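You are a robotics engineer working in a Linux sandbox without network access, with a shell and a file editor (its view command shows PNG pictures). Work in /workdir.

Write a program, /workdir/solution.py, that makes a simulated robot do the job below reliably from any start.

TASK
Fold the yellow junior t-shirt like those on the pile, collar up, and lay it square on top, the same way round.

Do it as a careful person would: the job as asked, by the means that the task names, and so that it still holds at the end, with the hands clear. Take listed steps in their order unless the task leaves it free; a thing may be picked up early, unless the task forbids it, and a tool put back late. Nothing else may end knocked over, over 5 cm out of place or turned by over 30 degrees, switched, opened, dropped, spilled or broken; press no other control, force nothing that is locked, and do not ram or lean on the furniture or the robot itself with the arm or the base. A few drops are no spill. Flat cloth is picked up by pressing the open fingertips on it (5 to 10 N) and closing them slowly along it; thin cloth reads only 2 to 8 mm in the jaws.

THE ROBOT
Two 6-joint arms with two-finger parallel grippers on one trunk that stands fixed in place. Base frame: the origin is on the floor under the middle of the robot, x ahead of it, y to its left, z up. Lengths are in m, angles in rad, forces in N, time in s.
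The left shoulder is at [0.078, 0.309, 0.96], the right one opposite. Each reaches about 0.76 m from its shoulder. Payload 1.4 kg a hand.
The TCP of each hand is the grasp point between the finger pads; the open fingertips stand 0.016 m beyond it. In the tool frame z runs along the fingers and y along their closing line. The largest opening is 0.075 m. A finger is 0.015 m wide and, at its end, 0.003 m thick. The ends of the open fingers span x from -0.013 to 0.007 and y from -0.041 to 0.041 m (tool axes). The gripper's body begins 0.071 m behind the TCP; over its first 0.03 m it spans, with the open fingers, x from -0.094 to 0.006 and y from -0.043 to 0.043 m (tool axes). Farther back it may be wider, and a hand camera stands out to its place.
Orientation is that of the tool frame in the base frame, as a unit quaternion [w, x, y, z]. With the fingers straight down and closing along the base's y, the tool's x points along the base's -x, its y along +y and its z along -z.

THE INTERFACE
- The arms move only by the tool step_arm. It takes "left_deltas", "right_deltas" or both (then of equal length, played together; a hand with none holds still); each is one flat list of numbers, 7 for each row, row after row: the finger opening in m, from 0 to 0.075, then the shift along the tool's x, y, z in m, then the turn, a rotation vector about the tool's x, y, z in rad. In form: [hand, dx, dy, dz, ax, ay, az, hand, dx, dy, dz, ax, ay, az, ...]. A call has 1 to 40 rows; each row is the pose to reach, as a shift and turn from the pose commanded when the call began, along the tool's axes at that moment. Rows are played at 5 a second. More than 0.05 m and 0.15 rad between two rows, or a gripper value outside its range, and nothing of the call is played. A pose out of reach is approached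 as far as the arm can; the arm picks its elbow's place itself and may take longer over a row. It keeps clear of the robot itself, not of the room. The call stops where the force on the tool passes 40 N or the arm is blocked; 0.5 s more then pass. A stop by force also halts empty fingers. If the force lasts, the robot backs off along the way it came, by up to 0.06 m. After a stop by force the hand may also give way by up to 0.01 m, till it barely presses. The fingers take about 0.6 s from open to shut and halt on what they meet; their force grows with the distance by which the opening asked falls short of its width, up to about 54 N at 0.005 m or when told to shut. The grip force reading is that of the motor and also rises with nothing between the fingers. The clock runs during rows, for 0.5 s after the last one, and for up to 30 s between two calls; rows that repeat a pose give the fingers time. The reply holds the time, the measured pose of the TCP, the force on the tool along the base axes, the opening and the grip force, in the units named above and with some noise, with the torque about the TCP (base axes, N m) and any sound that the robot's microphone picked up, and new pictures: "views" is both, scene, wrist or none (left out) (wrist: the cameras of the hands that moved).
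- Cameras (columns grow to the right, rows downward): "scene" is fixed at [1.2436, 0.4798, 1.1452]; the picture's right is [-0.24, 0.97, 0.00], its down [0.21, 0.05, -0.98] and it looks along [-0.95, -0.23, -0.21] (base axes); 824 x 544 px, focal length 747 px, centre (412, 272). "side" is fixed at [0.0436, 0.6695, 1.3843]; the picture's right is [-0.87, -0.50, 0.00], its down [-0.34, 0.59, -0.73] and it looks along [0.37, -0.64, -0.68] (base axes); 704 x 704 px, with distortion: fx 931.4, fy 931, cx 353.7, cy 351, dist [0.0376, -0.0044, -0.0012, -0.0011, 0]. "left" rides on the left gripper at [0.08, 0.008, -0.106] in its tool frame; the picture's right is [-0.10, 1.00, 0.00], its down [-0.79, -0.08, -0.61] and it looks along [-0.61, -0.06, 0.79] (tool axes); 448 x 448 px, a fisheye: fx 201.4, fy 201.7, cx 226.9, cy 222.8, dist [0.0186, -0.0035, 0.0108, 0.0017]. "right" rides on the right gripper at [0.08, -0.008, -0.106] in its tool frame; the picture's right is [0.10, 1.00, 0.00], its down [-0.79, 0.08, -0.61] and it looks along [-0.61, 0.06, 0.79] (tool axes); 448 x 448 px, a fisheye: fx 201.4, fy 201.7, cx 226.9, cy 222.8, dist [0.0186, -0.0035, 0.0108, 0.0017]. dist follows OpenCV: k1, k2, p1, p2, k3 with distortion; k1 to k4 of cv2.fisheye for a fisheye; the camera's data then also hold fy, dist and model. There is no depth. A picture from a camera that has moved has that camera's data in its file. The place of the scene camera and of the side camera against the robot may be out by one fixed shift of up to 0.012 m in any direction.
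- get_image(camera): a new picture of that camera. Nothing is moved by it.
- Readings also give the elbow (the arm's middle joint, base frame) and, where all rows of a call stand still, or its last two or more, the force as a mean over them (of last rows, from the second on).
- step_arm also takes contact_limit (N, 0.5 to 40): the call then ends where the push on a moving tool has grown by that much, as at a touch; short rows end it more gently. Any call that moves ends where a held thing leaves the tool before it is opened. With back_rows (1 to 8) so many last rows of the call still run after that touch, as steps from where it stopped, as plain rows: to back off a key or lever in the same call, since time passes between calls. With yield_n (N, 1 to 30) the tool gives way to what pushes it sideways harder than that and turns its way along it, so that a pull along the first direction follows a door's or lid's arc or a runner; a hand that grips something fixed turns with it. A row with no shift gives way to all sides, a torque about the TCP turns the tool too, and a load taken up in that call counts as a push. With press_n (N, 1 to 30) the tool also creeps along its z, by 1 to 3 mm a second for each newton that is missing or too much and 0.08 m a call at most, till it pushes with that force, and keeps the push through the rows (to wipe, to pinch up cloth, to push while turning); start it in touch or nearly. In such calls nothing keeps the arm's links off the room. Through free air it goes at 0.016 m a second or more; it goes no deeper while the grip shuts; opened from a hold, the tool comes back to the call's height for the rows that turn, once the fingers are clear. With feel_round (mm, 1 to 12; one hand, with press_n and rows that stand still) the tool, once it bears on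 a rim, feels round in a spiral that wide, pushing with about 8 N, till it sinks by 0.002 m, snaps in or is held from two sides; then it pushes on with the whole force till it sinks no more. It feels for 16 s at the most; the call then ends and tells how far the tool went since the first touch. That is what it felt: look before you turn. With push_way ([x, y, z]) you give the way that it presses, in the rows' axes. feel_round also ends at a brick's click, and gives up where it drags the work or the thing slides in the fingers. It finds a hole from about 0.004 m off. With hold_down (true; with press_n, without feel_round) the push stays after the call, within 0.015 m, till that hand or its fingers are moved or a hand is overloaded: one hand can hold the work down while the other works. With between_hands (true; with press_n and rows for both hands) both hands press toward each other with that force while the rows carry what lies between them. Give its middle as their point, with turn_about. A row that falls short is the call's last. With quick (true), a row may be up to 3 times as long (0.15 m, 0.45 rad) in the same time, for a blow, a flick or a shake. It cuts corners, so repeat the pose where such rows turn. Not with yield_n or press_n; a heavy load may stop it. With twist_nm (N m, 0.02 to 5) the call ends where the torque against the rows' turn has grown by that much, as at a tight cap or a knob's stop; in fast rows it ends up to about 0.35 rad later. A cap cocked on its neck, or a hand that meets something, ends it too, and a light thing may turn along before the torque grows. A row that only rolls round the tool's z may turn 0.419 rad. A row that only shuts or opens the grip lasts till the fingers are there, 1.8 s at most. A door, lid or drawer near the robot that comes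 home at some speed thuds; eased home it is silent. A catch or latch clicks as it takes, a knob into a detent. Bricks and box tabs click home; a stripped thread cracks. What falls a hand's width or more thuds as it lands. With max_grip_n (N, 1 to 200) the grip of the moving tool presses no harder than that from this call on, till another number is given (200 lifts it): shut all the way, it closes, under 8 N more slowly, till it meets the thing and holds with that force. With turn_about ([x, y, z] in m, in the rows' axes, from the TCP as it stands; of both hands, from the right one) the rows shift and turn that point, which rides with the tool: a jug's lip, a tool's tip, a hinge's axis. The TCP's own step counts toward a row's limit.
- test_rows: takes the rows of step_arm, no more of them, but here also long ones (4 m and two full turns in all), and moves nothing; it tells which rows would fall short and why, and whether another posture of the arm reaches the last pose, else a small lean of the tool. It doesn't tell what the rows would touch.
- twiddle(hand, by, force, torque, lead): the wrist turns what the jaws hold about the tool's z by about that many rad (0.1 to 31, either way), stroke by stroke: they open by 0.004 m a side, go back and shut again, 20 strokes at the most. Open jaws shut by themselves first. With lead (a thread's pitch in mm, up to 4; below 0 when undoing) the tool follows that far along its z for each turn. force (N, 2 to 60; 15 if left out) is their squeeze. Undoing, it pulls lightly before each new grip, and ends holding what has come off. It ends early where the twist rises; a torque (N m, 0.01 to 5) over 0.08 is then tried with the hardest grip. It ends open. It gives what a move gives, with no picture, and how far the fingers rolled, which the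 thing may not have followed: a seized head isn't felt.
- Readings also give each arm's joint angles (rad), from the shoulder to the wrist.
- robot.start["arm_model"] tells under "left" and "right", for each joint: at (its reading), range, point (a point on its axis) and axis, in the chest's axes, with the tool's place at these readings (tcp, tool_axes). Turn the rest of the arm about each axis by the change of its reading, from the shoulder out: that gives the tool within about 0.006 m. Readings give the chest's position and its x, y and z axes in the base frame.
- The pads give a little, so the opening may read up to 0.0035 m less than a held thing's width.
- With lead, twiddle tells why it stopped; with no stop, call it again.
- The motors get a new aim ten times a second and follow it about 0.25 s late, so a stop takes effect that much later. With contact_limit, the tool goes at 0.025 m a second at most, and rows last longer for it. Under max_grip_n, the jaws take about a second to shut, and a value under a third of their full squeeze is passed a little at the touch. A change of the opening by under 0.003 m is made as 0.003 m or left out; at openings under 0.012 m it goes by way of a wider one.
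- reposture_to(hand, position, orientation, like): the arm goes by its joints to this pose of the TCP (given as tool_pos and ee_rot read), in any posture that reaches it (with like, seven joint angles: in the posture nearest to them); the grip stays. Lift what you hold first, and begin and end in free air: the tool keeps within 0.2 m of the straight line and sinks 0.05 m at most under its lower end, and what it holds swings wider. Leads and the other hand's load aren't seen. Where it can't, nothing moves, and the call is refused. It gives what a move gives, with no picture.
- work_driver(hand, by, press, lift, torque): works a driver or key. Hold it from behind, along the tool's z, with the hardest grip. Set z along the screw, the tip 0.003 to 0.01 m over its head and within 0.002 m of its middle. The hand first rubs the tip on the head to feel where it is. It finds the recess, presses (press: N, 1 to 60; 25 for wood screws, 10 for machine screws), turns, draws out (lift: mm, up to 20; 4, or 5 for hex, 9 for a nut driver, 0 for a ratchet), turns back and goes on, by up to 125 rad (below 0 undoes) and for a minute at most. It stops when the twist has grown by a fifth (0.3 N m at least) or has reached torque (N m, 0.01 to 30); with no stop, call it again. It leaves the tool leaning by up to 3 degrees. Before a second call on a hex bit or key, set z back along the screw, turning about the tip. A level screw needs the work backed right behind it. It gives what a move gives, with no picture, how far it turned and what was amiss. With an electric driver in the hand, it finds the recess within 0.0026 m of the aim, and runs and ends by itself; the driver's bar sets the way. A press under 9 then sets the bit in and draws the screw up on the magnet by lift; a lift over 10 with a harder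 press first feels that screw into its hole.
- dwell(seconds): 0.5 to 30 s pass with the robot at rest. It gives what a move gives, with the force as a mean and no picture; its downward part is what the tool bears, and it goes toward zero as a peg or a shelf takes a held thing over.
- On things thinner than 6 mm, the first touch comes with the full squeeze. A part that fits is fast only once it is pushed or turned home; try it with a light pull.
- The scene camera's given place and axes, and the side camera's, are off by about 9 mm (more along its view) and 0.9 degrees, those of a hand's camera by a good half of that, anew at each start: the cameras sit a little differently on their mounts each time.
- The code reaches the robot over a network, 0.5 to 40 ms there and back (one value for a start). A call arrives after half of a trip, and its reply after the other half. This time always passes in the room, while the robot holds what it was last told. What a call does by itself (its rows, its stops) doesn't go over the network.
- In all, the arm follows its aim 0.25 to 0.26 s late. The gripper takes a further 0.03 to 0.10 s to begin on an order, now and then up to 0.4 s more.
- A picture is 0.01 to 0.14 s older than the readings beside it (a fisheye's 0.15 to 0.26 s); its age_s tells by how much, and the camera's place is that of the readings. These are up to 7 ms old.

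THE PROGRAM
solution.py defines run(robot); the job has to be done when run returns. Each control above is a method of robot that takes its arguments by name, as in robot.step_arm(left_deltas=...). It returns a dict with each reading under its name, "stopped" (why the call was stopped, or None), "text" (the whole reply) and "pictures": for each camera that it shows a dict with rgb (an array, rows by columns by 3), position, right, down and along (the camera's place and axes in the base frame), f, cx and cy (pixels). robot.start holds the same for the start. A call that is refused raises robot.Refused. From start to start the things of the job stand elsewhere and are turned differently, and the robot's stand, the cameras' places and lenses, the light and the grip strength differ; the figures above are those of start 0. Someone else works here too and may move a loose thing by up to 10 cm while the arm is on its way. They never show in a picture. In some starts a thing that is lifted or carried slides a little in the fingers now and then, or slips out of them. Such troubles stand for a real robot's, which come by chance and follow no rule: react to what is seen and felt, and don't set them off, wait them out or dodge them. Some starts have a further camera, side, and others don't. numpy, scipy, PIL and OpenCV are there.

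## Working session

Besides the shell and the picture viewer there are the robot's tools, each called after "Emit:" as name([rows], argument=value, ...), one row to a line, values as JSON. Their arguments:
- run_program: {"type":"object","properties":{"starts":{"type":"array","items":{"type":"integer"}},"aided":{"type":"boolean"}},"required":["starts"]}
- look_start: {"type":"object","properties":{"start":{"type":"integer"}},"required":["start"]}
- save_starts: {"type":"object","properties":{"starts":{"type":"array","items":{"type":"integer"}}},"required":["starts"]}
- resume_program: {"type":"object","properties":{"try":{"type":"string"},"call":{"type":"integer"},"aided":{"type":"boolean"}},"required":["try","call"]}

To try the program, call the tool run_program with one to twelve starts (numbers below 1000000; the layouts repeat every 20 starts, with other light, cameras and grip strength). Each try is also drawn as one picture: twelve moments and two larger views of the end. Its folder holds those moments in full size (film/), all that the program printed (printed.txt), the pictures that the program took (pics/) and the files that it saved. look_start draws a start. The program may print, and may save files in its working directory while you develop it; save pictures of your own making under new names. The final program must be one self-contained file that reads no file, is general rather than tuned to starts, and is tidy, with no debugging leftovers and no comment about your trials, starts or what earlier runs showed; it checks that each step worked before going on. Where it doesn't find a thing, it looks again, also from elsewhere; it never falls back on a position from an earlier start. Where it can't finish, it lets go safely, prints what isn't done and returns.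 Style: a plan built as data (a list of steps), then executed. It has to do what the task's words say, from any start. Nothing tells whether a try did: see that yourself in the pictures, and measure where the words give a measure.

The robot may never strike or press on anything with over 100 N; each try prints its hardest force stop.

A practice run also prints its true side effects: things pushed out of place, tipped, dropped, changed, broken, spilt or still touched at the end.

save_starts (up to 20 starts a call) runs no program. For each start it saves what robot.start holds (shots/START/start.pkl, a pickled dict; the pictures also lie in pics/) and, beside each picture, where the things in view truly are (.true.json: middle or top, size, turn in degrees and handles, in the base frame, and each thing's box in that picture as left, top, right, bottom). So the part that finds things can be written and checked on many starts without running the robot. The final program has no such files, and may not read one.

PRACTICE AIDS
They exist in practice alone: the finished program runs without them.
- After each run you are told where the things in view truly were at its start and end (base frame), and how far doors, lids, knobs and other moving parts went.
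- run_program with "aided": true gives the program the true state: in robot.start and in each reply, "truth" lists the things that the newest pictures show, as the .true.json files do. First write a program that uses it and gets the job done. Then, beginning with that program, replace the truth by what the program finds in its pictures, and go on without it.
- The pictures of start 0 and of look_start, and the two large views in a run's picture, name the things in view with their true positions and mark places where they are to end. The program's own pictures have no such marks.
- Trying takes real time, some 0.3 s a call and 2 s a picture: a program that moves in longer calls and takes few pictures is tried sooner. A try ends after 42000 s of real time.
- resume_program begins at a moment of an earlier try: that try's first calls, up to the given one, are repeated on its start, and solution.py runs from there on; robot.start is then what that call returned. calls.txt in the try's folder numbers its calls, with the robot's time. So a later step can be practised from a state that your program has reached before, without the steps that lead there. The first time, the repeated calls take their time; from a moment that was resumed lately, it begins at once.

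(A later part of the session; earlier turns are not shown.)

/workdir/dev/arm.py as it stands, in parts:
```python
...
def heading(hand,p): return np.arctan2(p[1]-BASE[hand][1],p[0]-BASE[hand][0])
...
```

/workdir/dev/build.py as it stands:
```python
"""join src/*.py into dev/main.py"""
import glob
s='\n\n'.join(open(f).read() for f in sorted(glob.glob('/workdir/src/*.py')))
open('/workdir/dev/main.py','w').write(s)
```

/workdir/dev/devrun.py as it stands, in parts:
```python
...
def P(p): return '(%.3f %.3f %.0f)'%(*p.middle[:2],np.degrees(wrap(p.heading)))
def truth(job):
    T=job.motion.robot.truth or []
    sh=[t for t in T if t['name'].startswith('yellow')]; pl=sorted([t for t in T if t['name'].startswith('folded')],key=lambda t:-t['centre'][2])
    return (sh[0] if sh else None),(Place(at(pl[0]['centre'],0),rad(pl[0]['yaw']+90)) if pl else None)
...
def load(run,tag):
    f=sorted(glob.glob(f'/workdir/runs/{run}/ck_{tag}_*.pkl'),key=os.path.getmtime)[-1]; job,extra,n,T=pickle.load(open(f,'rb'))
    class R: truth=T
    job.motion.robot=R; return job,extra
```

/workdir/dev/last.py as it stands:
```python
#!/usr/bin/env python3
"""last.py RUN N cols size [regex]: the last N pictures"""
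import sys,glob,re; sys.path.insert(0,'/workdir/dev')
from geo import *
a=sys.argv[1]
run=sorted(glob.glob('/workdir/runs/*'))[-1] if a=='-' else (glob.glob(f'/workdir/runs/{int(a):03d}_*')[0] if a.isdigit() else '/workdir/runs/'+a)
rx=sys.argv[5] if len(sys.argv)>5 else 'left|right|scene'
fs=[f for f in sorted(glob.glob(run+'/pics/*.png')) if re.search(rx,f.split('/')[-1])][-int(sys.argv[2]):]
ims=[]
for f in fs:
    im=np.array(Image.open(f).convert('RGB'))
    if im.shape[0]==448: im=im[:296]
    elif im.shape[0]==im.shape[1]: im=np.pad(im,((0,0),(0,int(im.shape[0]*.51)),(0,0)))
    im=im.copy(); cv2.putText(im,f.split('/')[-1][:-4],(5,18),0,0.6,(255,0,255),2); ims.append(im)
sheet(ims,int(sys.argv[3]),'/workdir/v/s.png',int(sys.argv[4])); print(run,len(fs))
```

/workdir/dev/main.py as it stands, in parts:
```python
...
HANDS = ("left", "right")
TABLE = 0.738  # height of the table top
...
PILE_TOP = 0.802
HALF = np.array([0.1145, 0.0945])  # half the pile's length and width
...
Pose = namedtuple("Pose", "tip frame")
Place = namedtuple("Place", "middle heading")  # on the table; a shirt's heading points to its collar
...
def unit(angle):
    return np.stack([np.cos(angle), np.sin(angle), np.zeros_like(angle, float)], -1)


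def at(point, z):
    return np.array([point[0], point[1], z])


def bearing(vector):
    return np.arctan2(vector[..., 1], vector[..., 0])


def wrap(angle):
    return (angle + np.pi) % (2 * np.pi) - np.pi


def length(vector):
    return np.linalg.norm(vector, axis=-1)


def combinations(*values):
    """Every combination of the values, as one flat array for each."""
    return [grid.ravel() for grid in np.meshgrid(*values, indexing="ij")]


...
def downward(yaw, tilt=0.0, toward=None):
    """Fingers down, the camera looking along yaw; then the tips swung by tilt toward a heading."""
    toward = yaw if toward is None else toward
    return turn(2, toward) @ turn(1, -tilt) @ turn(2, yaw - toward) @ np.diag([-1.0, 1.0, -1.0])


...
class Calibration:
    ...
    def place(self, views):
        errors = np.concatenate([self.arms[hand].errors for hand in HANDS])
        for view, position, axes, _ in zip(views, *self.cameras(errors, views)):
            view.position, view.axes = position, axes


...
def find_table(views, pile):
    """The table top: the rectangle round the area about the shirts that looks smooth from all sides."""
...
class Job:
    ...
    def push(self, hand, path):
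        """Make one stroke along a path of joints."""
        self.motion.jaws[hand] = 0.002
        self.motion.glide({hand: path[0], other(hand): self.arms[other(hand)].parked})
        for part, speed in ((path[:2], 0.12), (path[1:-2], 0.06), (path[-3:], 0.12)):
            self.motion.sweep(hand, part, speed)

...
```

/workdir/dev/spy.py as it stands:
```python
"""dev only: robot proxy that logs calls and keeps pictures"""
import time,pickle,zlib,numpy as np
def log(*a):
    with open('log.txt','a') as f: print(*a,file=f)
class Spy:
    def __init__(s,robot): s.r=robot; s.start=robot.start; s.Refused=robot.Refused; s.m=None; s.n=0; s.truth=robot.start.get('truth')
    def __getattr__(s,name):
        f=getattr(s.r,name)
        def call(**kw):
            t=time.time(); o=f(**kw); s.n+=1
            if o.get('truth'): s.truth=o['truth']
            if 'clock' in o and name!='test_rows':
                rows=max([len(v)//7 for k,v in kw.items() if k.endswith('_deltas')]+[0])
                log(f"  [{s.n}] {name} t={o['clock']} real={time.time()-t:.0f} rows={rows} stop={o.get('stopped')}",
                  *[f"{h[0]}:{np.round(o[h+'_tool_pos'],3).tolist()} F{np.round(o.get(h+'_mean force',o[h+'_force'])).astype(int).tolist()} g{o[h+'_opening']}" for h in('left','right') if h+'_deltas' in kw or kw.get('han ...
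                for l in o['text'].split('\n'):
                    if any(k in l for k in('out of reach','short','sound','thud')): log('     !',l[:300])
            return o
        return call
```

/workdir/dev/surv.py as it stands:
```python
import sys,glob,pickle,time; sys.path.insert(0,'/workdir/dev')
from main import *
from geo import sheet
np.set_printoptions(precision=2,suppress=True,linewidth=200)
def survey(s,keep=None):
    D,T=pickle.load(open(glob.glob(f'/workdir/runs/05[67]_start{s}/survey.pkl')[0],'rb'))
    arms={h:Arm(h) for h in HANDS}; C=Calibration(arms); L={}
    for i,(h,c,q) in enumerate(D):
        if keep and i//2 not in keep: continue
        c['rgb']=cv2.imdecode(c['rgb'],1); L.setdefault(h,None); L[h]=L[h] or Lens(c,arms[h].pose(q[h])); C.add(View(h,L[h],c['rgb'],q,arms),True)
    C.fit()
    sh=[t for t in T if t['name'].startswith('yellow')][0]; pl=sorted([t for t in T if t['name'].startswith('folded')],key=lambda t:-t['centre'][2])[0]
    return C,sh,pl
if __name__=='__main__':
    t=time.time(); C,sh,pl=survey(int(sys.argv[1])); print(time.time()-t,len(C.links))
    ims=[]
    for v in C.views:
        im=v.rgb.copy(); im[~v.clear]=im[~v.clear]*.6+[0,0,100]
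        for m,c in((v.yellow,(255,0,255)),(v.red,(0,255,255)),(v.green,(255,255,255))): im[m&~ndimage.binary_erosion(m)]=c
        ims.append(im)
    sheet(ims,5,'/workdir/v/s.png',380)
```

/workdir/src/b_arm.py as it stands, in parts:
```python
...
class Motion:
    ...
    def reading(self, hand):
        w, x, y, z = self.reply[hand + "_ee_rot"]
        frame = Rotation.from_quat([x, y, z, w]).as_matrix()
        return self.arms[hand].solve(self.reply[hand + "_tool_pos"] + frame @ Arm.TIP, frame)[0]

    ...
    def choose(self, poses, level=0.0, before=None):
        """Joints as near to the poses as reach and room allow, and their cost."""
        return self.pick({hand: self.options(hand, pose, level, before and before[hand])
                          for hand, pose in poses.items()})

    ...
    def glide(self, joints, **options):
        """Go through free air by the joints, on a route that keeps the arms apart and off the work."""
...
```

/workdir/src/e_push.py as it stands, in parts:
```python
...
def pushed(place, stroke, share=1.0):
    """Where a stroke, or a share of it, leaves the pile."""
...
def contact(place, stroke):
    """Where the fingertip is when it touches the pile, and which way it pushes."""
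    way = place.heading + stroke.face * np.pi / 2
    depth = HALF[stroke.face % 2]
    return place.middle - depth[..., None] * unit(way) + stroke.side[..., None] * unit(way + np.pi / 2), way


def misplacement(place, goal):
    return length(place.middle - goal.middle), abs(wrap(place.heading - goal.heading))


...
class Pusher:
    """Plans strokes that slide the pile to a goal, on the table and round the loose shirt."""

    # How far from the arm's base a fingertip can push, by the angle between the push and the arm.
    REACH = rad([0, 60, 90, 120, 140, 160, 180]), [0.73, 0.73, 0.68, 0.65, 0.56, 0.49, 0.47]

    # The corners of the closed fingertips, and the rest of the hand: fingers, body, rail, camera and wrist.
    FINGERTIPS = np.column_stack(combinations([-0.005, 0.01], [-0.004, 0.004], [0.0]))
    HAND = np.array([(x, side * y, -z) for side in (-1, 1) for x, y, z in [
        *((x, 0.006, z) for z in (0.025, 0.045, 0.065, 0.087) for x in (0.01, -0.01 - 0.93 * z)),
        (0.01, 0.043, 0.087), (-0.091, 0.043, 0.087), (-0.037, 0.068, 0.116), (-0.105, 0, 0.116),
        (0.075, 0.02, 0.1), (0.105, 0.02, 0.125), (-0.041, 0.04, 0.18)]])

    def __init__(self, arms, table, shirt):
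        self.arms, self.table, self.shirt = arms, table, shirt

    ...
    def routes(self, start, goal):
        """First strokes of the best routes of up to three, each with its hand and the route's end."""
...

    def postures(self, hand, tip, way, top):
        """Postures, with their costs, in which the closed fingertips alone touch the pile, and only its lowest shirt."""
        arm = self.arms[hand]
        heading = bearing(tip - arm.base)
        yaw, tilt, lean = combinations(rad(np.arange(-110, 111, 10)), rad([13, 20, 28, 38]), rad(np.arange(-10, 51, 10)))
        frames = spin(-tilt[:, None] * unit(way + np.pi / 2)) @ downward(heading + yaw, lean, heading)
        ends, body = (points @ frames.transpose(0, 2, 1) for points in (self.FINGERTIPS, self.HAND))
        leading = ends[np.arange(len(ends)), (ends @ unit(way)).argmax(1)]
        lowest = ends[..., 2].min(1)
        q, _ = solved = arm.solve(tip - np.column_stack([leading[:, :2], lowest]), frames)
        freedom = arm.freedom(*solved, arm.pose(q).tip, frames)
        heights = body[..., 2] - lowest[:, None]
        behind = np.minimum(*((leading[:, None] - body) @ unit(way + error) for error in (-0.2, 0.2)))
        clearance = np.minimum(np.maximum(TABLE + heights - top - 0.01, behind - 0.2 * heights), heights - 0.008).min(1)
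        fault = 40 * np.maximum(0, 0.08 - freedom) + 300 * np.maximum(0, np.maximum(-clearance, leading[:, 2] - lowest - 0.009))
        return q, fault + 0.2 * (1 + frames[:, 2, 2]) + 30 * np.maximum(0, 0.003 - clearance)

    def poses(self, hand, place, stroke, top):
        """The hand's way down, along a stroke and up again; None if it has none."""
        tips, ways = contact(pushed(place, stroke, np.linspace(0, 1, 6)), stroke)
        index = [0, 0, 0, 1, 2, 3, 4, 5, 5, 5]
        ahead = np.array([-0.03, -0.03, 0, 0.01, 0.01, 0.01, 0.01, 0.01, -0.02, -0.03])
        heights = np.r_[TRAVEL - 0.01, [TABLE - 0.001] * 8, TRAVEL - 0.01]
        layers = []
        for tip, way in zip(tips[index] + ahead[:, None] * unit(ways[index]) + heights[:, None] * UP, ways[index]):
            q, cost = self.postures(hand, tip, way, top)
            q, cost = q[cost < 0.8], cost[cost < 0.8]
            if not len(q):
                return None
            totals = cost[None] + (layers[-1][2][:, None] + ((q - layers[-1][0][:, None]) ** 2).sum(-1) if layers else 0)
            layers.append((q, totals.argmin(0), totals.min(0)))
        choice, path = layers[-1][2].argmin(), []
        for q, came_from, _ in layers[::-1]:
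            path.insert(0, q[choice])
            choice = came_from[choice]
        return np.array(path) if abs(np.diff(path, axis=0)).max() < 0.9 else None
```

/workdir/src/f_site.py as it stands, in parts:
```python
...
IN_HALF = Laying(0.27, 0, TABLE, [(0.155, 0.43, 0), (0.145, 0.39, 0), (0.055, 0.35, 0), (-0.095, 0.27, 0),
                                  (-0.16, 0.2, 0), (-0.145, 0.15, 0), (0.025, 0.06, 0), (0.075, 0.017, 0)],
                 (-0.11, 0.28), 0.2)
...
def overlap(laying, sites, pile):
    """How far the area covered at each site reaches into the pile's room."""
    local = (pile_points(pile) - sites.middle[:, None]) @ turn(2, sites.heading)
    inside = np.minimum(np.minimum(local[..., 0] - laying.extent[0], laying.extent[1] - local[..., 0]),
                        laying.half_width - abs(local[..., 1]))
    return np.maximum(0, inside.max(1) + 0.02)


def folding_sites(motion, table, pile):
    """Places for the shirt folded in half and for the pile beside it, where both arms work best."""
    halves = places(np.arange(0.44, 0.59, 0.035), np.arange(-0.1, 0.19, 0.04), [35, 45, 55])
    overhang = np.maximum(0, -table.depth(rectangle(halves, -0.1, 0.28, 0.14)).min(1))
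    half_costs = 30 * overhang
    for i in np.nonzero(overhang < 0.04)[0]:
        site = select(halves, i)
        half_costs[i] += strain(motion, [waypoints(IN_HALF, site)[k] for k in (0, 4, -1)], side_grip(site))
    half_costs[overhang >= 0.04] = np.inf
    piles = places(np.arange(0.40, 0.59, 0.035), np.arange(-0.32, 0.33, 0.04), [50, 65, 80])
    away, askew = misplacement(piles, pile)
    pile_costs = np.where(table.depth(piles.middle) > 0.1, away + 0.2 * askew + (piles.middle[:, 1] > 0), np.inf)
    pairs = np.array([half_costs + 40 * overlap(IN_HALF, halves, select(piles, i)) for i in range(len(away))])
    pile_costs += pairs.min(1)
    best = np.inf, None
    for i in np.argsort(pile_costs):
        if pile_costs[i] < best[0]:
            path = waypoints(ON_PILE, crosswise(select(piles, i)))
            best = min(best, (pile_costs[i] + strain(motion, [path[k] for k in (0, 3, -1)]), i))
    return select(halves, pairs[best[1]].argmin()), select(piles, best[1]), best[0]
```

```bash
cd /workdir; cut -c1-600 runs/062_start16/log.txt | grep -v 'rows=[12] '; rm -f v/s.png; python3 dev/last.py 62 12 3 520 'right|scene'
```

```text
  [2] step_arm t=170.8 real=3 rows=10 stop=None l:[0.348, 0.417, 0.967] F[3, 0, 0] g0.0396 r:[0.418, -0.256, 0.972] F[4, 0, 1] g0.075
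LOOK (0.414 -0.255 66) (0.412 -0.258 67) (0.416 -0.255 64)[{'name': 'yellow junior t-shirt', 'centre': [0.421, -0.251, 0.816], 'corners': [[0.364, -0.13, 0.82], [0.307, -0.32, 0.829], [0.449, -0.372, 0.835], [0.546, -0.191, 0.812]], 'top_z': 0.842, 'own_corners': [[0.457, -0.168, 0.804], [0.497, -0.178, 0.805], [0.405, -0.214, 0.803], [0.465, -0.237, 0.815]], 'lies_open': 0.28, 'neck': [0.454, -0.137, 0.819]}]
  [3] step_arm t=173.4 real=2 rows=10 stop=None r:[0.406, -0.261, 0.918] F[-5, 0, -1] g0.075
  [4] step_arm t=174.7 real=1 rows=4 stop=None r:[0.407, -0.26, 0.873] F[1, 0, 2] g0.075
  [5] step_arm t=175.8 real=6 rows=3 stop=None r:[0.407, -0.259, 0.84] F[1, 0, 2] g0.075
touch [ 0.414 -0.255  0.813]
  [9] step_arm t=179.6 real=24 rows=5 stop=None r:[0.407, -0.258, 0.822] F[1, 0, 20] g0.075
  [10] step_arm t=182.3 real=61 rows=11 stop=None r:[0.372, -0.267, 0.824] F[0, -4, 19] g0.0744
     lag [-0.6  1.4  0.8  6.  -1.2 -1.9] [-0.034 -0.012 -0.004]
  [11] step_arm t=184.2 real=40 rows=7 stop=None r:[0.368, -0.268, 0.885] F[-1, 1, -2] g0.075
  [12] step_arm t=185.8 real=16 rows=5 stop=None l:[0.347, 0.417, 0.966] F[3, 0, 1] g0.0396 r:[0.421, -0.253, 0.973] F[3, 0, 2] g0.075
LOOK (0.414 -0.255 66) (0.412 -0.258 67) (0.416 -0.255 64)[{'name': 'yellow junior t-shirt', 'centre': [0.407, -0.26, 0.816], 'corners': [[0.395, -0.132, 0.82], [0.286, -0.301, 0.817], [0.4, -0.378, 0.828], [0.515, -0.22, 0.819]], 'top_z': 0.852, 'own_corners': [[0.464, -0.187, 0.804], [0.502, -0.209, 0.804], [0.407, -0.216, 0.804], [0.453, -0.256, 0.813]], 'lies_open': 0.24, 'neck': [0.474, -0.171, 0.813]}]
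  [13] step_arm t=188.4 real=2 rows=10 stop=None r:[0.406, -0.26, 0.918] F[0, 0, 0] g0.075
  [14] step_arm t=189.8 real=1 rows=4 stop=None r:[0.406, -0.259, 0.873] F[0, 0, 1] g0.075
  [15] step_arm t=190.9 real=11 rows=3 stop=None r:[0.407, -0.259, 0.841] F[0, -1, 1] g0.075
touch [ 0.414 -0.255  0.816]
  [18] step_arm t=193.9 real=31 rows=5 stop=None r:[0.407, -0.257, 0.824] F[2, 1, 18] g0.075
  [19] step_arm t=197.0 real=72 rows=13 stop=None r:[0.422, -0.283, 0.83] F[-5, 12, 26] g0.0732
     lag [ 3.5  0.3  1.5 12.7 13.6  2.9] [-0.068  0.069  0.001]
  [20] step_arm t=199.6 real=43 rows=10 stop=None r:[0.418, -0.278, 0.891] F[0, 0, -2] g0.075
  [21] step_arm t=202.3 real=5 rows=11 stop=None l:[0.347, 0.417, 0.967] F[2, 1, 0] g0.0396 r:[0.419, -0.255, 0.973] F[4, 0, 2] g0.075
LOOK (0.414 -0.256 66) (0.412 -0.259 67) (0.416 -0.255 64)[{'name': 'yellow junior t-shirt', 'centre': [0.41, -0.263, 0.816], 'corners': [[0.4, -0.134, 0.821], [0.285, -0.301, 0.817], [0.402, -0.382, 0.838], [0.521, -0.232, 0.826]], 'top_z': 0.847, 'own_corners': [[0.467, -0.19, 0.804], [0.505, -0.213, 0.804], [0.407, -0.217, 0.804], [0.454, -0.257, 0.813]], 'lies_open': 0.25, 'neck': [0.478, -0.177, 0.811]}]
/workdir/runs/062_start16 12
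```

View /workdir/v/s.png

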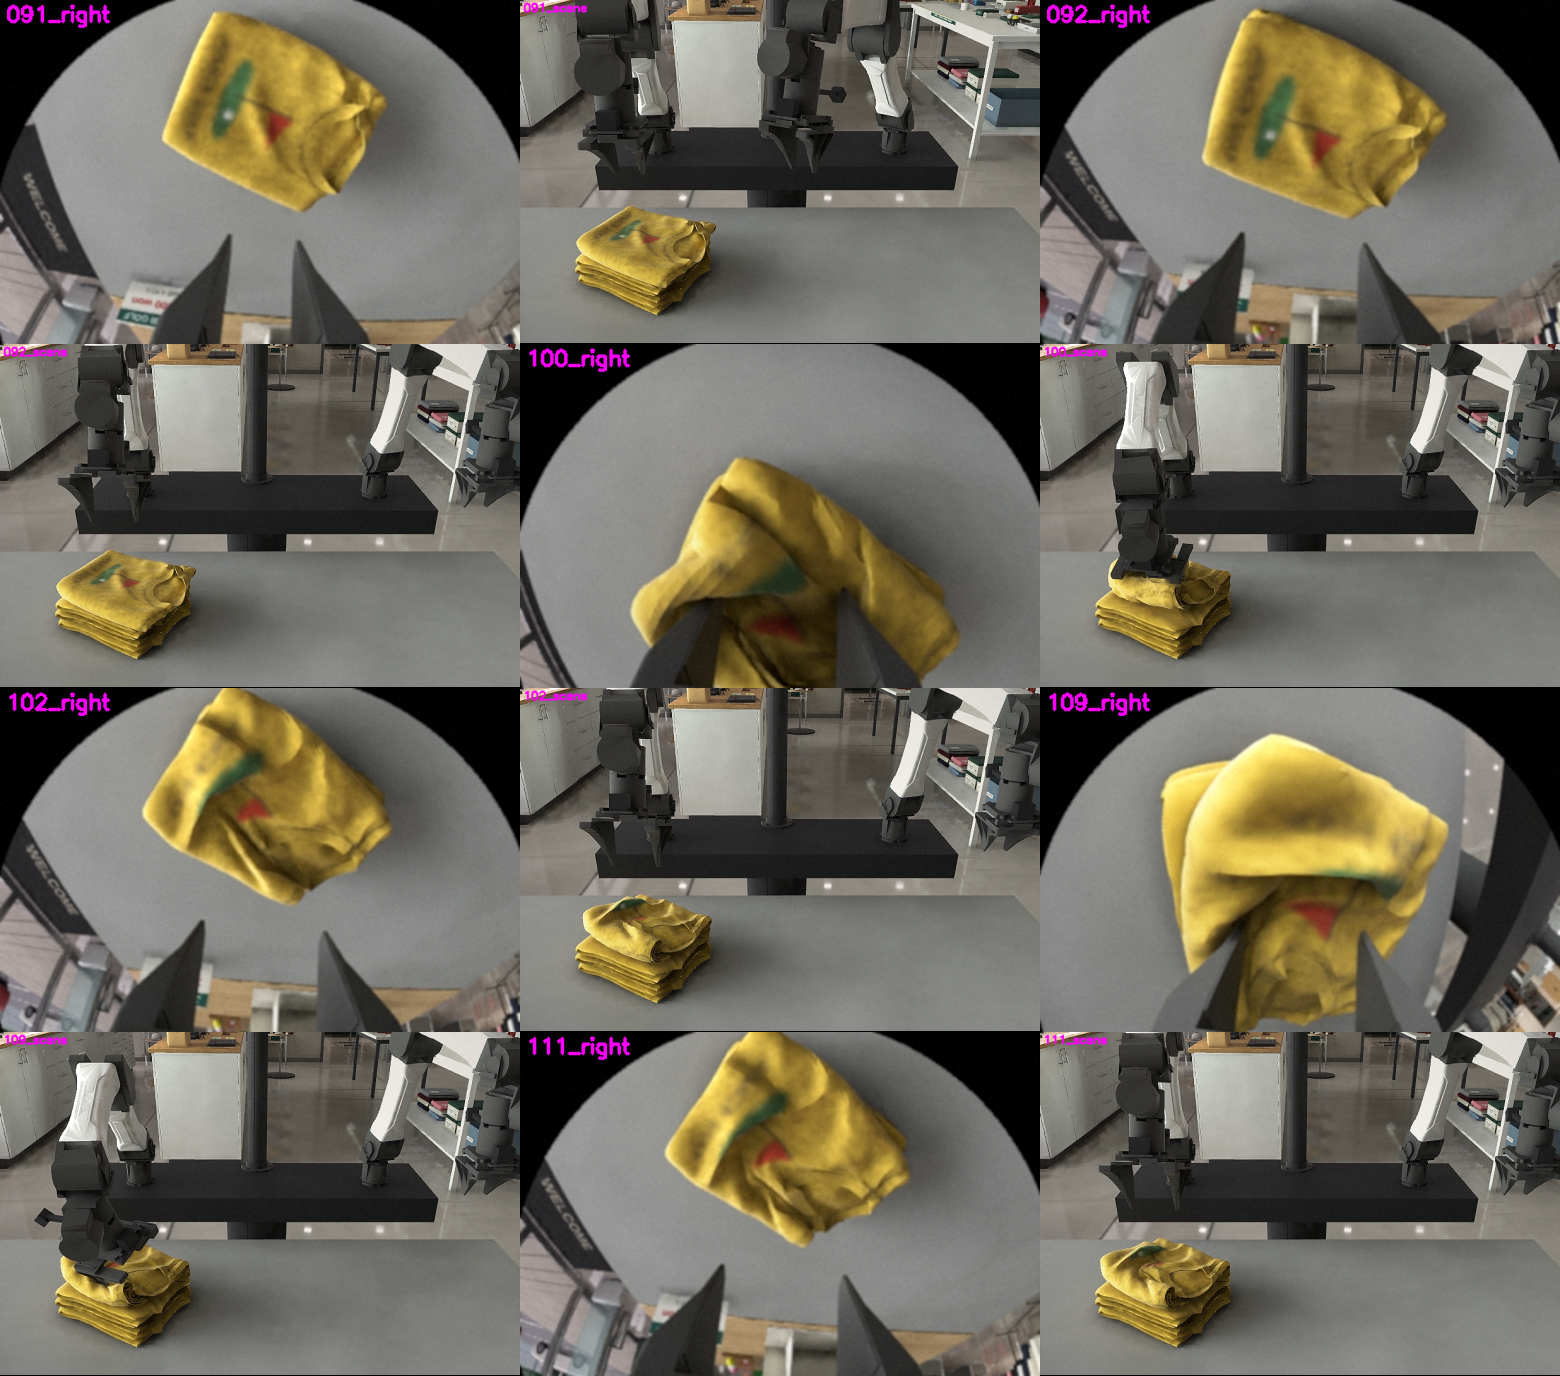

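```bash
cd /workdir
python3 - <<'E'
p='/workdir/src/e_push.py'; s=open(p).read()
s=s.replace("[TABLE - 0.001] * 8","[TABLE + 0.006] * 8")
s=s.replace("REACH = rad([0, 60, 90, 120, 140, 160, 180]), [0.73, 0.73, 0.68, 0.65, 0.56, 0.49, 0.47]","REACH = rad([0, 45, 60, 75, 90, 105, 120, 150, 180]), [0.73, 0.71, 0.66, 0.62, 0.57, 0.49, 0.47, 0.40, 0.38]")
open(p,'w').write(s)
E
python3 dev/build.py
cat > /tmp/fit.py <<'E'
import sys; sys.path.insert(0,'/workdir/dev')
from devrun import *
D=sum([pickle.load(open(f,'rb')) for f in glob.glob('/workdir/runs/06[0-9]_start*/push.pkl')],[])
for h,p0,s,b,a,p1,path in D:
    B=Place(np.array([*b[2][:2],0]),rad(b[2][2])); A=Place(np.array([*a[2][:2],0]),rad(a[2][2])); sw=wrap(A.heading-B.heading)
    way=B.heading+s.face*np.pi/2+sw/2; d=A.middle-B.middle; e=pushed(p0,s)
    t1,_=contact(e,s); wy=A.heading+s.face*np.pi/2; t0,_=contact(p0,s)
    print(h[0],'f%d side %.3f dist %.3f slant %.2f sw %.0f'%(*s,np.degrees(e.heading-p0.heading)),'| true dist %.3f slant %.2f sw %.0f'%(d@unit(way),d@unit(way+np.pi/2)/(d@unit(way)),np.degrees(sw)),'side0 %.3f side1 %.3f depth1 %.3f'%((t0-B.middle)@unit(wy-sw+np.pi/2),(t1-A.middle)@unit(wy+np.pi/2),(t1-A.middle)@unit(wy)+HALF[s.face%2]))
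E
python3 /tmp/fit.py
cat > solution.py <<'E'
import sys; sys.path.insert(0,'/workdir/dev')
from devrun import *
def L(m): return [(*t['centre'][:2],(t['yaw']+270)%360-180) for t in sorted([t for t in m.robot.truth if t['name'].startswith('folded')],key=lambda t:-t['centre'][2])]
def layers(m): return ' '.join('(%.3f %.3f %.0f)'%l for l in L(m))+str([(t['centre'],t['neck']) for t in m.robot.truth if t['name'].startswith('yellow')])
def look(job):
    m=job.motion; x,y,_=L(m)[0]
    m.glide({'right':m.choose({'right':Pose(np.array([x+.02,y,.97]),downward(0,.45))})[0]['right'],'left':m.arms['left'].parked},views='both'); log('LOOK',layers(m))
    job.pile=truth(job)[1]
def run(robot):
    job,_=load('058_start16','heap'); m=job.motion; m.robot=Spy(robot); m.reply=robot.start; m.aim={h:m.reading(h) for h in HANDS}
    look(job); pu=Pusher(job.arms,job.table,None); log('home',P(job.home))
    for k in range(4):
        for h,s,e in pu.routes(job.pile,job.home):
            path=pu.poses(h,job.pile,s,.84)
            if path is not None: break
        log(h,'face %d side %.3f dist %.3f slant %.2f'%tuple(s),'expect',P(pushed(job.pile,s)),'route end',P(e))
        job.push(h,path); look(job)
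        d,a=misplacement(job.pile,job.home)
        if d<.02 and a<.15: break
E
```

```text
r f3 side -0.053 dist 0.067 slant 0.00 sw 15 | true dist 0.034 slant 0.26 sw 17 side0 -0.057 side1 -0.065 depth1 0.018
r f3 side -0.047 dist 0.067 slant -0.50 sw 27 | true dist 0.052 slant -0.30 sw 31 side0 -0.053 side1 -0.066 depth1 -0.001
l f3 side -0.055 dist 0.081 slant -0.80 sw 44 | true dist 0.051 slant -0.24 sw 46 side0 -0.058 side1 -0.106 depth1 -0.002
l f3 side 0.058 dist 0.049 slant 0.25 sw -17 | true dist 0.026 slant 0.12 sw -21 side0 0.061 side1 0.063 depth1 0.002
r f1 side 0.069 dist 0.044 slant -0.25 sw -9 | true dist 0.029 slant -0.43 sw -10 side0 0.075 side1 0.077 depth1 0.020
r f1 side 0.056 dist 0.095 slant 0.50 sw -41 | true dist 0.067 slant 0.36 sw -52 side0 0.059 side1 0.080 depth1 -0.002
l f0 side 0.060 dist 0.068 slant 0.00 sw -17 | true dist 0.058 slant -0.05 sw -30 side0 0.067 side1 0.053 depth1 -0.003
r f2 side 0.033 dist 0.073 slant 0.50 sw -28 | true dist 0.062 slant 0.30 sw -28 side0 0.034 side1 0.055 depth1 0.009
l f0 side -0.013 dist 0.106 slant -0.25 sw 19 | true dist 0.110 slant 0.02 sw 19 side0 -0.006 side1 -0.035 depth1 -0.007
r f2 side -0.034 dist 0.068 slant 0.00 sw 10 | true dist 0.054 slant -0.06 sw 13 side0 -0.035 side1 -0.029 depth1 0.010
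r f1 side -0.070 dist 0.041 slant 0.25 sw 8 | true dist 0.031 slant 0.42 sw 13 side0 -0.067 side1 -0.065 depth1 0.001
r f2 side 0.058 dist 0.062 slant 0.25 sw -23 | true dist 0.029 slant -0.26 sw -17 side0 0.056 side1 0.088 depth1 0.035
l f0 side -0.050 dist 0.096 slant -0.25 sw 32 | true dist 0.074 slant -0.03 sw 41 side0 -0.049 side1 -0.067 depth1 -0.002
```

Emit:
resume_program(try="055_start16", call=62, aided=true)

```text
start 16: the program ran to its end; ended at 227 s after 21 calls; force stops 0; side effects: junior pile was pushed out of place; junior pile was pushed out of place; picture: runs/063_start16/film.png
truly, at the start (base frame, m): yellow junior t-shirt middle [0.409, -0.032, 0.77], its own corners (two of the hem, then the upper outer ends) [[0.375, -0.045, 0.742], [0.421, -0.053, 0.742], [0.47, -0.1, 0.741], [0.378, 0.058, 0.741]], the middle of its top edge [0.466, 0.0, 0.741], 21% lying open; folded yellow t-shirt middle [0.485, -0.338, 0.792], turned -94.0 degrees; folded yellow t-shirt middle [0.484, -0.34, 0.771], turned -92.0 degrees; folded yellow t-shirt middle [0.49, -0.347, 0.75], turned -95.0 degrees
truly, at the end (base frame, m): yellow junior t-shirt middle [0.459, -0.364, 0.815], its own corners (two of the hem, then the upper outer ends) [[0.547, -0.381, 0.804], [0.547, -0.422, 0.804], [0.49, -0.342, 0.803], [0.482, -0.404, 0.815]], the middle of its top edge [0.578, -0.371, 0.817], 28% lying open; folded yellow t-shirt middle [0.448, -0.358, 0.792], turned -100.0 degrees; folded yellow t-shirt middle [0.431, -0.328, 0.771], turned -39.0 degrees; folded yellow t-shirt middle [0.436, -0.32, 0.75], turned -46.0 degrees; junior price sign middle [0.85, -0.47, 0.805], turned -90.0 degrees
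```

```bash
cd /workdir; cut -c1-300 runs/063_start16/log.txt; rm -f v/s.png; python3 dev/last.py 63 8 4 400 'right|scene'
```

```text
  [1] step_arm t=170.2 real=4 rows=10 stop=None l:[0.354, 0.42, 0.974] F[6, 2, 1] g0.0156 r:[0.431, -0.253, 0.982] F[0, 0, 0] g0.0148
LOOK (0.414 -0.255 66) (0.412 -0.258 67) (0.416 -0.255 64)[([0.421, -0.251, 0.816], [0.454, -0.137, 0.819])]
home (0.481 -0.338 -4)
right face 3 side 0.092 dist 0.150 slant 0.00 expect (0.500 -0.370 8) route end (0.491 -0.337 -4)
  [2] step_arm t=175.1 real=4 rows=20 stop=None l:[0.352, 0.42, 0.973] F[3, 2, 1] g0.0156 r:[0.327, -0.113, 0.906] F[1, 3, 1] g0.0034
  [3] step_arm t=177.0 real=1 rows=7 stop=None r:[0.328, -0.106, 0.77] F[-1, 0, 2] g0.0034
  [4] step_arm t=182.7 real=69 rows=26 stop=None r:[0.583, -0.259, 0.769] F[-6, -1, 2] g0.0034
  [5] step_arm t=184.8 real=11 rows=8 stop=None r:[0.584, -0.225, 0.909] F[-1, -1, 0] g0.0034
  [6] step_arm t=188.4 real=4 rows=15 stop=None l:[0.351, 0.419, 0.973] F[3, 1, 0] g0.0156 r:[0.464, -0.318, 0.98] F[4, 0, 2] g0.0034
LOOK (0.447 -0.318 -18) (0.435 -0.287 44) (0.439 -0.281 44)[([0.457, -0.326, 0.816], [0.574, -0.348, 0.817])]
left face 3 side -0.092 dist 0.030 slant 0.25 expect (0.447 -0.349 -9) route end (0.478 -0.345 -4)
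  [7] step_arm t=192.3 real=3 rows=15 stop=None l:[0.413, -0.153, 0.898] F[-5, 4, -1] g0.0016 r:[0.361, -0.418, 0.974] F[-3, 2, -2] g0.0034
  [8] step_arm t=194.2 real=7 rows=7 stop=None l:[0.412, -0.158, 0.764] F[-3, 2, 2] g0.0016
  [9] step_arm t=196.3 real=24 rows=8 stop=None l:[0.381, -0.223, 0.757] F[7, -1, 2] g0.0016
  [10] step_arm t=198.5 real=10 rows=8 stop=None l:[0.385, -0.193, 0.884] F[-1, 2, -2] g0.0016
  [11] step_arm t=202.2 real=5 rows=16 stop=None l:[0.353, 0.42, 0.973] F[1, 0, 0] g0.0016 r:[0.467, -0.386, 0.98] F[4, -1, 1] g0.0034
LOOK (0.453 -0.383 -6) (0.433 -0.354 55) (0.439 -0.327 49)[([0.464, -0.389, 0.816], [0.583, -0.388, 0.817])]
right face 1 side 0.013 dist 0.048 slant -0.25 expect (0.469 -0.337 -4) route end (0.469 -0.337 -4)
  [12] step_arm t=206.1 real=3 rows=15 stop=None l:[0.352, 0.42, 0.974] F[2, 1, 1] g0.0016 r:[0.426, -0.521, 0.911] F[-1, 2, 0] g0.0034
  [13] step_arm t=208.0 real=2 rows=7 stop=None r:[0.428, -0.524, 0.769] F[0, -1, 1] g0.0034
  [14] step_arm t=210.1 real=14 rows=8 stop=None r:[0.446, -0.444, 0.761] F[2, -2, 0] g0.0034
  [15] step_arm t=212.2 real=6 rows=8 stop=None r:[0.442, -0.471, 0.899] F[-2, 2, -2] g0.0034
  [16] step_arm t=215.4 real=4 rows=13 stop=None l:[0.352, 0.42, 0.974] F[2, 1, 1] g0.0016 r:[0.478, -0.327, 0.98] F[0, 0, 0] g0.0034
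LOOK (0.461 -0.328 -1) (0.437 -0.300 61) (0.440 -0.292 53)[([0.472, -0.332, 0.815], [0.591, -0.319, 0.817])]
right face 3 side 0.033 dist 0.012 slant 0.25 expect (0.463 -0.340 -4) route end (0.463 -0.340 -4)
  [17] step_arm t=218.7 real=3 rows=12 stop=None l:[0.352, 0.42, 0.974] F[3, 1, 1] g0.0016 r:[0.497, -0.188, 0.908] F[-9, -5, -1] g0.0034
  [18] step_arm t=220.7 real=6 rows=7 stop=None r:[0.501, -0.185, 0.769] F[-8, -5, 4] g0.0034
  [19] step_arm t=222.2 real=16 rows=5 stop=None r:[0.511, -0.233, 0.773] F[-3, 1, 2] g0.0036
  [20] step_arm t=224.3 real=5 rows=8 stop=None r:[0.504, -0.203, 0.896] F[4, 1, -1] g0.0034
  [21] step_arm t=227.3 real=4 rows=12 stop=None l:[0.352, 0.42, 0.974] F[2, 1, 0] g0.0016 r:[0.463, -0.36, 0.981] F[6, -1, 3] g0.0034
LOOK (0.448 -0.358 -10) (0.431 -0.328 51) (0.436 -0.320 44)[([0.459, -0.364, 0.815], [0.578, -0.371, 0.817])]
/workdir/runs/063_start16 8
```

View /workdir/v/s.png

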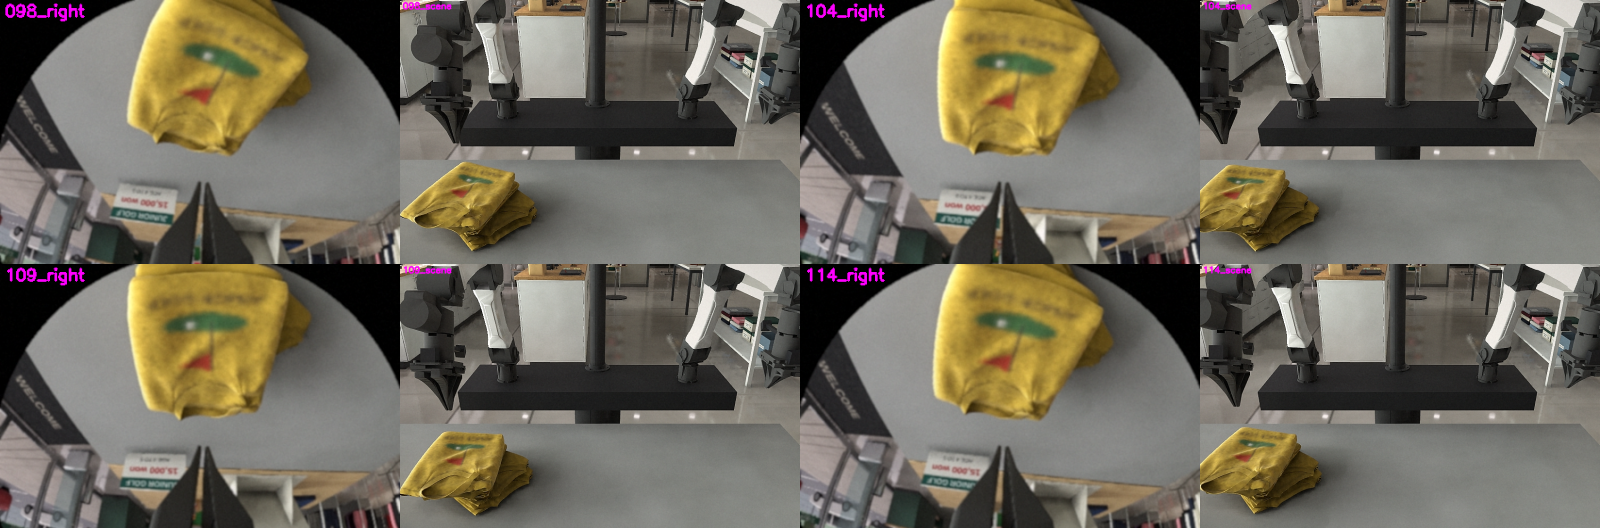

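```bash
cd /workdir
python3 - <<'E'
p='/workdir/src/e_push.py'; s=open(p).read()
i=s.index('    def postures(self')
tail=s[i:]
i=s.index('    # The corners of the closed'); j=s.index('    def __init__')
pts=s[i:j]
head='''# ---------------------------------------------------------------- pushing the pile back

# A fingertip pushes on a face (0: toward the collar, then on round to the left), so far to the left
# of its middle, over that distance; slant is the pile's sideways share of the way.
Stroke = namedtuple("Stroke", "face side distance slant")
GYRATION = 0.0066  # square of the radius at which the table's friction acts on the pile


def pushed(place, stroke, share=1.0):
    """Where a stroke, or a share of it, leaves the pile."""
    distance = share * stroke.distance
    swing = -distance * (stroke.side + HALF[stroke.face % 2] * stroke.slant) / GYRATION
    way = place.heading + stroke.face * np.pi / 2 + swing / 2
    chord = (distance * np.sinc(swing / 2 / np.pi))[..., None]
    return Place(place.middle + chord * (unit(way) + stroke.slant[..., None] * unit(way + np.pi / 2)),
                 place.heading + swing)


def contact(place, stroke):
    """Where the fingertip is when it touches the pile, and which way it pushes."""
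    way = place.heading + stroke.face * np.pi / 2
    depth = HALF[stroke.face % 2]
    return place.middle - depth[..., None] * unit(way) + stroke.side[..., None] * unit(way + np.pi / 2), way


def misplacement(place, goal):
    return length(place.middle - goal.middle), abs(wrap(place.heading - goal.heading))


def select(record, index):
    return type(record)(*(field[index] for field in record))


class Pusher:
    """Plans strokes on the pile's lowest shirt that take the pile home, with the folded shirt riding on it."""

    TOP = PILE_TOP + 0.04
    # How far from the arm's base a fingertip can push, by the angle between the push and the arm.
    REACH = rad([0, 45, 60, 75, 90, 105, 120, 150, 180]), [0.73, 0.71, 0.66, 0.62, 0.57, 0.49, 0.47, 0.40, 0.38]
    CELL, CELLS = np.array([0.02, 0.02, rad(10)]), np.array([35, 41, 29])  # the grid of places round home
    HOPELESS = 8.0
'''+pts+'''    def __init__(self, arms, table, home):
        """Work out, for a grid of places, the cost of getting home from each."""
        self.arms, self.table, self.home = arms, table, home
        x, y, swing = combinations(*((np.arange(n) - n // 2) * cell for n, cell in zip(self.CELLS, self.CELL)))
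        places = Place(home.middle + np.column_stack([x, y, 0 * x]), home.heading + swing)
        usable = np.nonzero((table.depth(places.middle) > 0.08) & (abs(places.middle[:, 0] - 0.5) < 0.26))[0]
        moves = []
        for stroke in map(Stroke._make, zip(*self.strokes(5, [0.02, 0.05, 0.095]))):
            costs = self.cost(select(places, usable), stroke).min(0)
            starts = usable[np.isfinite(costs)]
            moves.append((starts.astype(np.int32), costs[np.isfinite(costs)].astype(np.float32),
                          self.cells(pushed(select(places, starts), stroke))))
        values = self.untidiness(places)
        for _ in range(8):
            self.values = ndimage.gaussian_filter(values.reshape(self.CELLS), 0.4)
            for starts, costs, ends in moves:
                values[starts] = np.minimum(values[starts], costs + self.lookup(ends))

    @staticmethod
    def strokes(sides, distances):
        """Strokes that keep well away from the pile's corners."""
        face, side, distance, slant = combinations(np.arange(4), np.linspace(-1, 1, sides), distances, [-0.2, 0, 0.2])
        strokes = Stroke(face, side * (HALF[1 - face % 2] - 0.048), distance, slant)
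        return select(strokes, abs(pushed(Place(0, 0), strokes).heading) < 0.85)

    def cells(self, places):
        offsets = np.column_stack([(places.middle - self.home.middle)[:, :2], wrap(places.heading - self.home.heading)])
        return (offsets / self.CELL + self.CELLS // 2).T.astype(np.float32)

    def lookup(self, cells):
        return ndimage.map_coordinates(self.values, cells, order=1, cval=self.HOPELESS)

    def untidiness(self, place):
        """The cost of leaving the pile at a place."""
        away, askew = misplacement(place, self.home)
        error = (away / 0.022) ** 2 + (askew / 0.2) ** 2
        return np.minimum(0.2 * error + 0.1 * error ** 2, self.HOPELESS)

    def remaining(self, places):
        """The cost of getting home from each place."""
        return np.minimum(self.untidiness(places), self.lookup(self.cells(places)))

    def cost(self, place, stroke):
        """The cost of strokes for each hand."""
        margins = 1.0
        for share in (0, 1):
            now = pushed(place, stroke, share)
            tip, way = contact(now, stroke)
            offsets = tip - [[at(self.arms[hand].base, 0)] for hand in HANDS]
            for margin in (self.table.depth(now.middle) - 0.08, self.table.depth(tip - 0.03 * unit(way)),
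                           tip[:, 0] - 0.21 - 0.08 * np.maximum(0, np.cos(way)),
                           np.interp(abs(wrap(way - bearing(offsets))), *self.REACH) - length(offsets)):
                margins = np.minimum(margins, margin)
        return np.where(margins < 0, np.inf, 0.13 + 10 * stroke.distance ** 2 + 6 * np.maximum(0, 0.02 - margins))

    def next_stroke(self, place):
        """The best stroke, with its hand and path; None if the pile is best left where it is."""
        strokes = self.strokes(13, np.arange(0.012, 0.1, 0.012))
        totals = self.cost(place, strokes) + self.remaining(pushed(place, strokes))
        for side, index in zip(*np.unravel_index(np.argsort(totals, axis=None)[:150], totals.shape)):
            if totals[side, index] < self.untidiness(place):
                path = self.path(HANDS[side], place, select(strokes, index))
                if path is not None:
                    return HANDS[side], select(strokes, index), path
        return None

'''
tail=tail.replace("def postures(self, hand, tip, way, top)","def postures(self, hand, tip, way)").replace("- top -","- self.TOP -").replace("def poses(self, hand, place, stroke, top)","def path(self, hand, place, stroke)").replace("self.postures(hand, tip, way, top)","self.postures(hand, tip, way)")
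open(p,'w').write(head+tail)

p='/workdir/src/f_site.py'; s=open(p).read()
s=s.replace("def folding_sites(motion, table, pile):","def folding_sites(motion, table, pusher):")
s=s.replace('''    piles = places(np.arange(0.40, 0.59, 0.035), np.arange(-0.32, 0.33, 0.04), [50, 65, 80])
    away, askew = misplacement(piles, pile)
    pile_costs = np.where(table.depth(piles.middle) > 0.1, away + 0.2 * askew + (piles.middle[:, 1] > 0), np.inf)
    pairs = np.array([half_costs + 40 * overlap(IN_HALF, halves, select(piles, i)) for i in range(len(away))])
''','''    piles = places(np.arange(0.37, 0.59, 0.03), np.arange(-0.36, 0.37, 0.04), [50, 60, 70, 80])
    pile_costs = np.where(table.depth(piles.middle) > 0.1, pusher.remaining(piles) + (piles.middle[:, 1] > 0), np.inf)
    pairs = np.array([half_costs + 40 * overlap(IN_HALF, halves, pile) for pile in map(Place._make, zip(*piles))])
''')
open(p,'w').write(s)
E
python3 dev/build.py; cat > dev/t_plan.py <<'E'
from surv import *
class M(Motion):
    def __init__(s,arms): s.arms=arms; s.aim={h:arms[h].parked for h in HANDS}
P=lambda p:'(%.2f %.2f %d)'%(*p.middle[:2],np.degrees(p.heading))
import os
def get(s):
    f=f'/tmp/tab{s}.pkl'
    if not os.path.exists(f):
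        C,sh,pl=survey(s); pile=Place(at(pl['centre'],0),rad(pl['yaw']+90)); pickle.dump((C.arms,find_table(C.views,pile.middle),pile,sh),open(f,'wb'))
    return pickle.load(open(f,'rb'))
if __name__=='__main__':
  for s in map(int,sys.argv[1:]):
    arms,T,pile,sh=get(s); m=M(arms)
    t=time.time(); pu=Pusher(arms,T,pile); t0=time.time()-t; t=time.time(); A,B,c=folding_sites(m,T,pu); t=time.time()-t
    out=f'{s} pile {P(pile)} A {P(A)} B {P(B)} cost {c:.2f} back {pu.remaining(Place(B.middle[None],B.heading[None]))[0]:.2f} {t0:.0f}+{t:.0f}s '
    p=B; L=[]; t=time.time()
    for k in range(10):
        r=pu.next_stroke(p)
        if r is None: break
        h,st,_=r; L.append('%s%d:%.2f'%(h[0],st.face,st.distance)); p=pushed(p,st)
    d,an=misplacement(p,pile); out+=f'{" ".join(L)} left {d:.3f} {np.degrees(an):.0f} {time.time()-t:.0f}s'
    print(out,flush=True)
E
cd dev; export OMP_NUM_THREADS=1 OPENBLAS_NUM_THREADS=1; (python3 t_plan.py 0 1 2 3 4 5 6 7 8 9 > /tmp/a.txt 2>&1 &  python3 t_plan.py 10 11 12 13 14 15 16 17 18 19 > /tmp/b.txt 2>&1; wait); cat /tmp/a.txt /tmp/b.txt
```

```text
0 pile (0.54 0.17 55) A (0.54 -0.02 45) B (0.40 0.36 80) cost 4.52 back 0.87 3+1s l2:0.10 l2:0.07 left 0.116 42 0s
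1 pile (0.47 -0.47 7) A (0.44 -0.02 35) B (0.40 -0.36 80) cost 0.83 back 0.67 3+1s r2:0.04 r3:0.08 r0:0.02 left 0.014 0 0s
2 pile (0.44 -0.32 -24) A (0.44 -0.02 35) B (0.40 -0.36 80) cost 0.99 back 0.80 3+1s r0:0.05 r3:0.06 r3:0.01 r3:0.01 r1:0.06 left 0.019 1 0s
3 pile (0.51 -0.53 -12) A (0.47 -0.02 35) B (0.43 -0.36 80) cost 1.15 back 0.85 2+1s r2:0.04 r3:0.10 r3:0.06 left 0.009 2 0s
4 pile (0.69 -0.09 50) A (0.44 0.18 35) B (0.58 -0.12 59) cost 2.55 back 0.65 2+1s l3:0.08 r0:0.06 left 0.004 0 0s
5 pile (0.47 -0.35 12) A (0.44 -0.02 35) B (0.40 -0.36 80) cost 0.77 back 0.60 3+1s r0:0.05 r3:0.06 left 0.016 0 0s
6 pile (0.69 0.01 31) A (0.44 0.18 35) B (0.58 -0.12 59) cost 2.75 back 0.83 2+1s r3:0.05 r0:0.10 r0:0.06 left 0.004 1 0s
7 pile (0.56 -0.33 -13) A (0.47 0.02 35) B (0.43 -0.32 70) cost 1.07 back 0.74 3+1s r3:0.07 r0:0.07 left 0.006 3 0s
8 pile (0.55 -0.47 -25) A (0.47 -0.02 35) B (0.43 -0.36 80) cost 1.17 back 0.88 2+1s r2:0.02 r3:0.05 r3:0.06 r0:0.06 left 0.002 2 0s
9 pile (0.39 -0.27 13) A (0.44 -0.02 45) B (0.40 -0.32 70) cost 0.98 back 0.70 4+2s r0:0.05 r3:0.04 l3:0.01 l3:0.01 r3:0.04 r1:0.10 r1:0.01 left 0.014 1 1s
10 pile (0.43 -0.31 -2) A (0.44 -0.02 35) B (0.40 -0.36 80) cost 0.90 back 0.74 3+1s r0:0.05 r3:0.05 r3:0.01 r1:0.02 r1:0.02 left 0.007 0 0s
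11 pile (0.54 -0.44 31) A (0.44 -0.02 45) B (0.43 -0.36 80) cost 0.84 back 0.60 3+1s r2:0.04 left 0.122 47 1s
12 pile (0.48 -0.48 4) A (0.44 -0.02 35) B (0.40 -0.36 80) cost 0.87 back 0.68 3+1s r2:0.04 r3:0.10 r0:0.02 left 0.013 4 0s
13 pile (0.50 -0.15 -14) A (0.47 0.02 35) B (0.43 -0.32 70) cost 1.05 back 0.74 3+1s r0:0.08 r0:0.05 r1:0.06 left 0.005 3 0s
14 pile (0.29 -0.42 13) A (0.44 -0.02 45) B (0.40 -0.32 70) cost 0.89 back 0.63 3+1s r2:0.06 r0:0.01 r0:0.01 left 0.116 40 1s
15 pile (0.39 -0.39 32) A (0.44 -0.02 45) B (0.40 -0.32 70) cost 0.87 back 0.60 3+1s r2:0.06 r3:0.04 left 0.014 1 0s
16 pile (0.48 -0.34 -4) A (0.44 -0.02 35) B (0.40 -0.36 80) cost 0.81 back 0.66 4+1s r0:0.08 r3:0.07 left 0.010 4 0s
17 pile (0.47 -0.22 14) A (0.44 0.02 55) B (0.43 -0.28 59) cost 0.76 back 0.49 4+1s r0:0.06 l3:0.01 r1:0.01 left 0.007 1 0s
18 pile (0.64 -0.13 71) A (0.44 0.18 35) B (0.58 -0.16 70) cost 1.52 back 0.49 2+1s r3:0.04 r0:0.05 left 0.005 1 0s
19 pile (0.45 -0.47 -28) A (0.44 -0.02 35) B (0.40 -0.36 80) cost 0.96 back 0.83 3+1s r2:0.04 r3:0.06 r3:0.05 r1:0.01 left 0.002 0 0s
```

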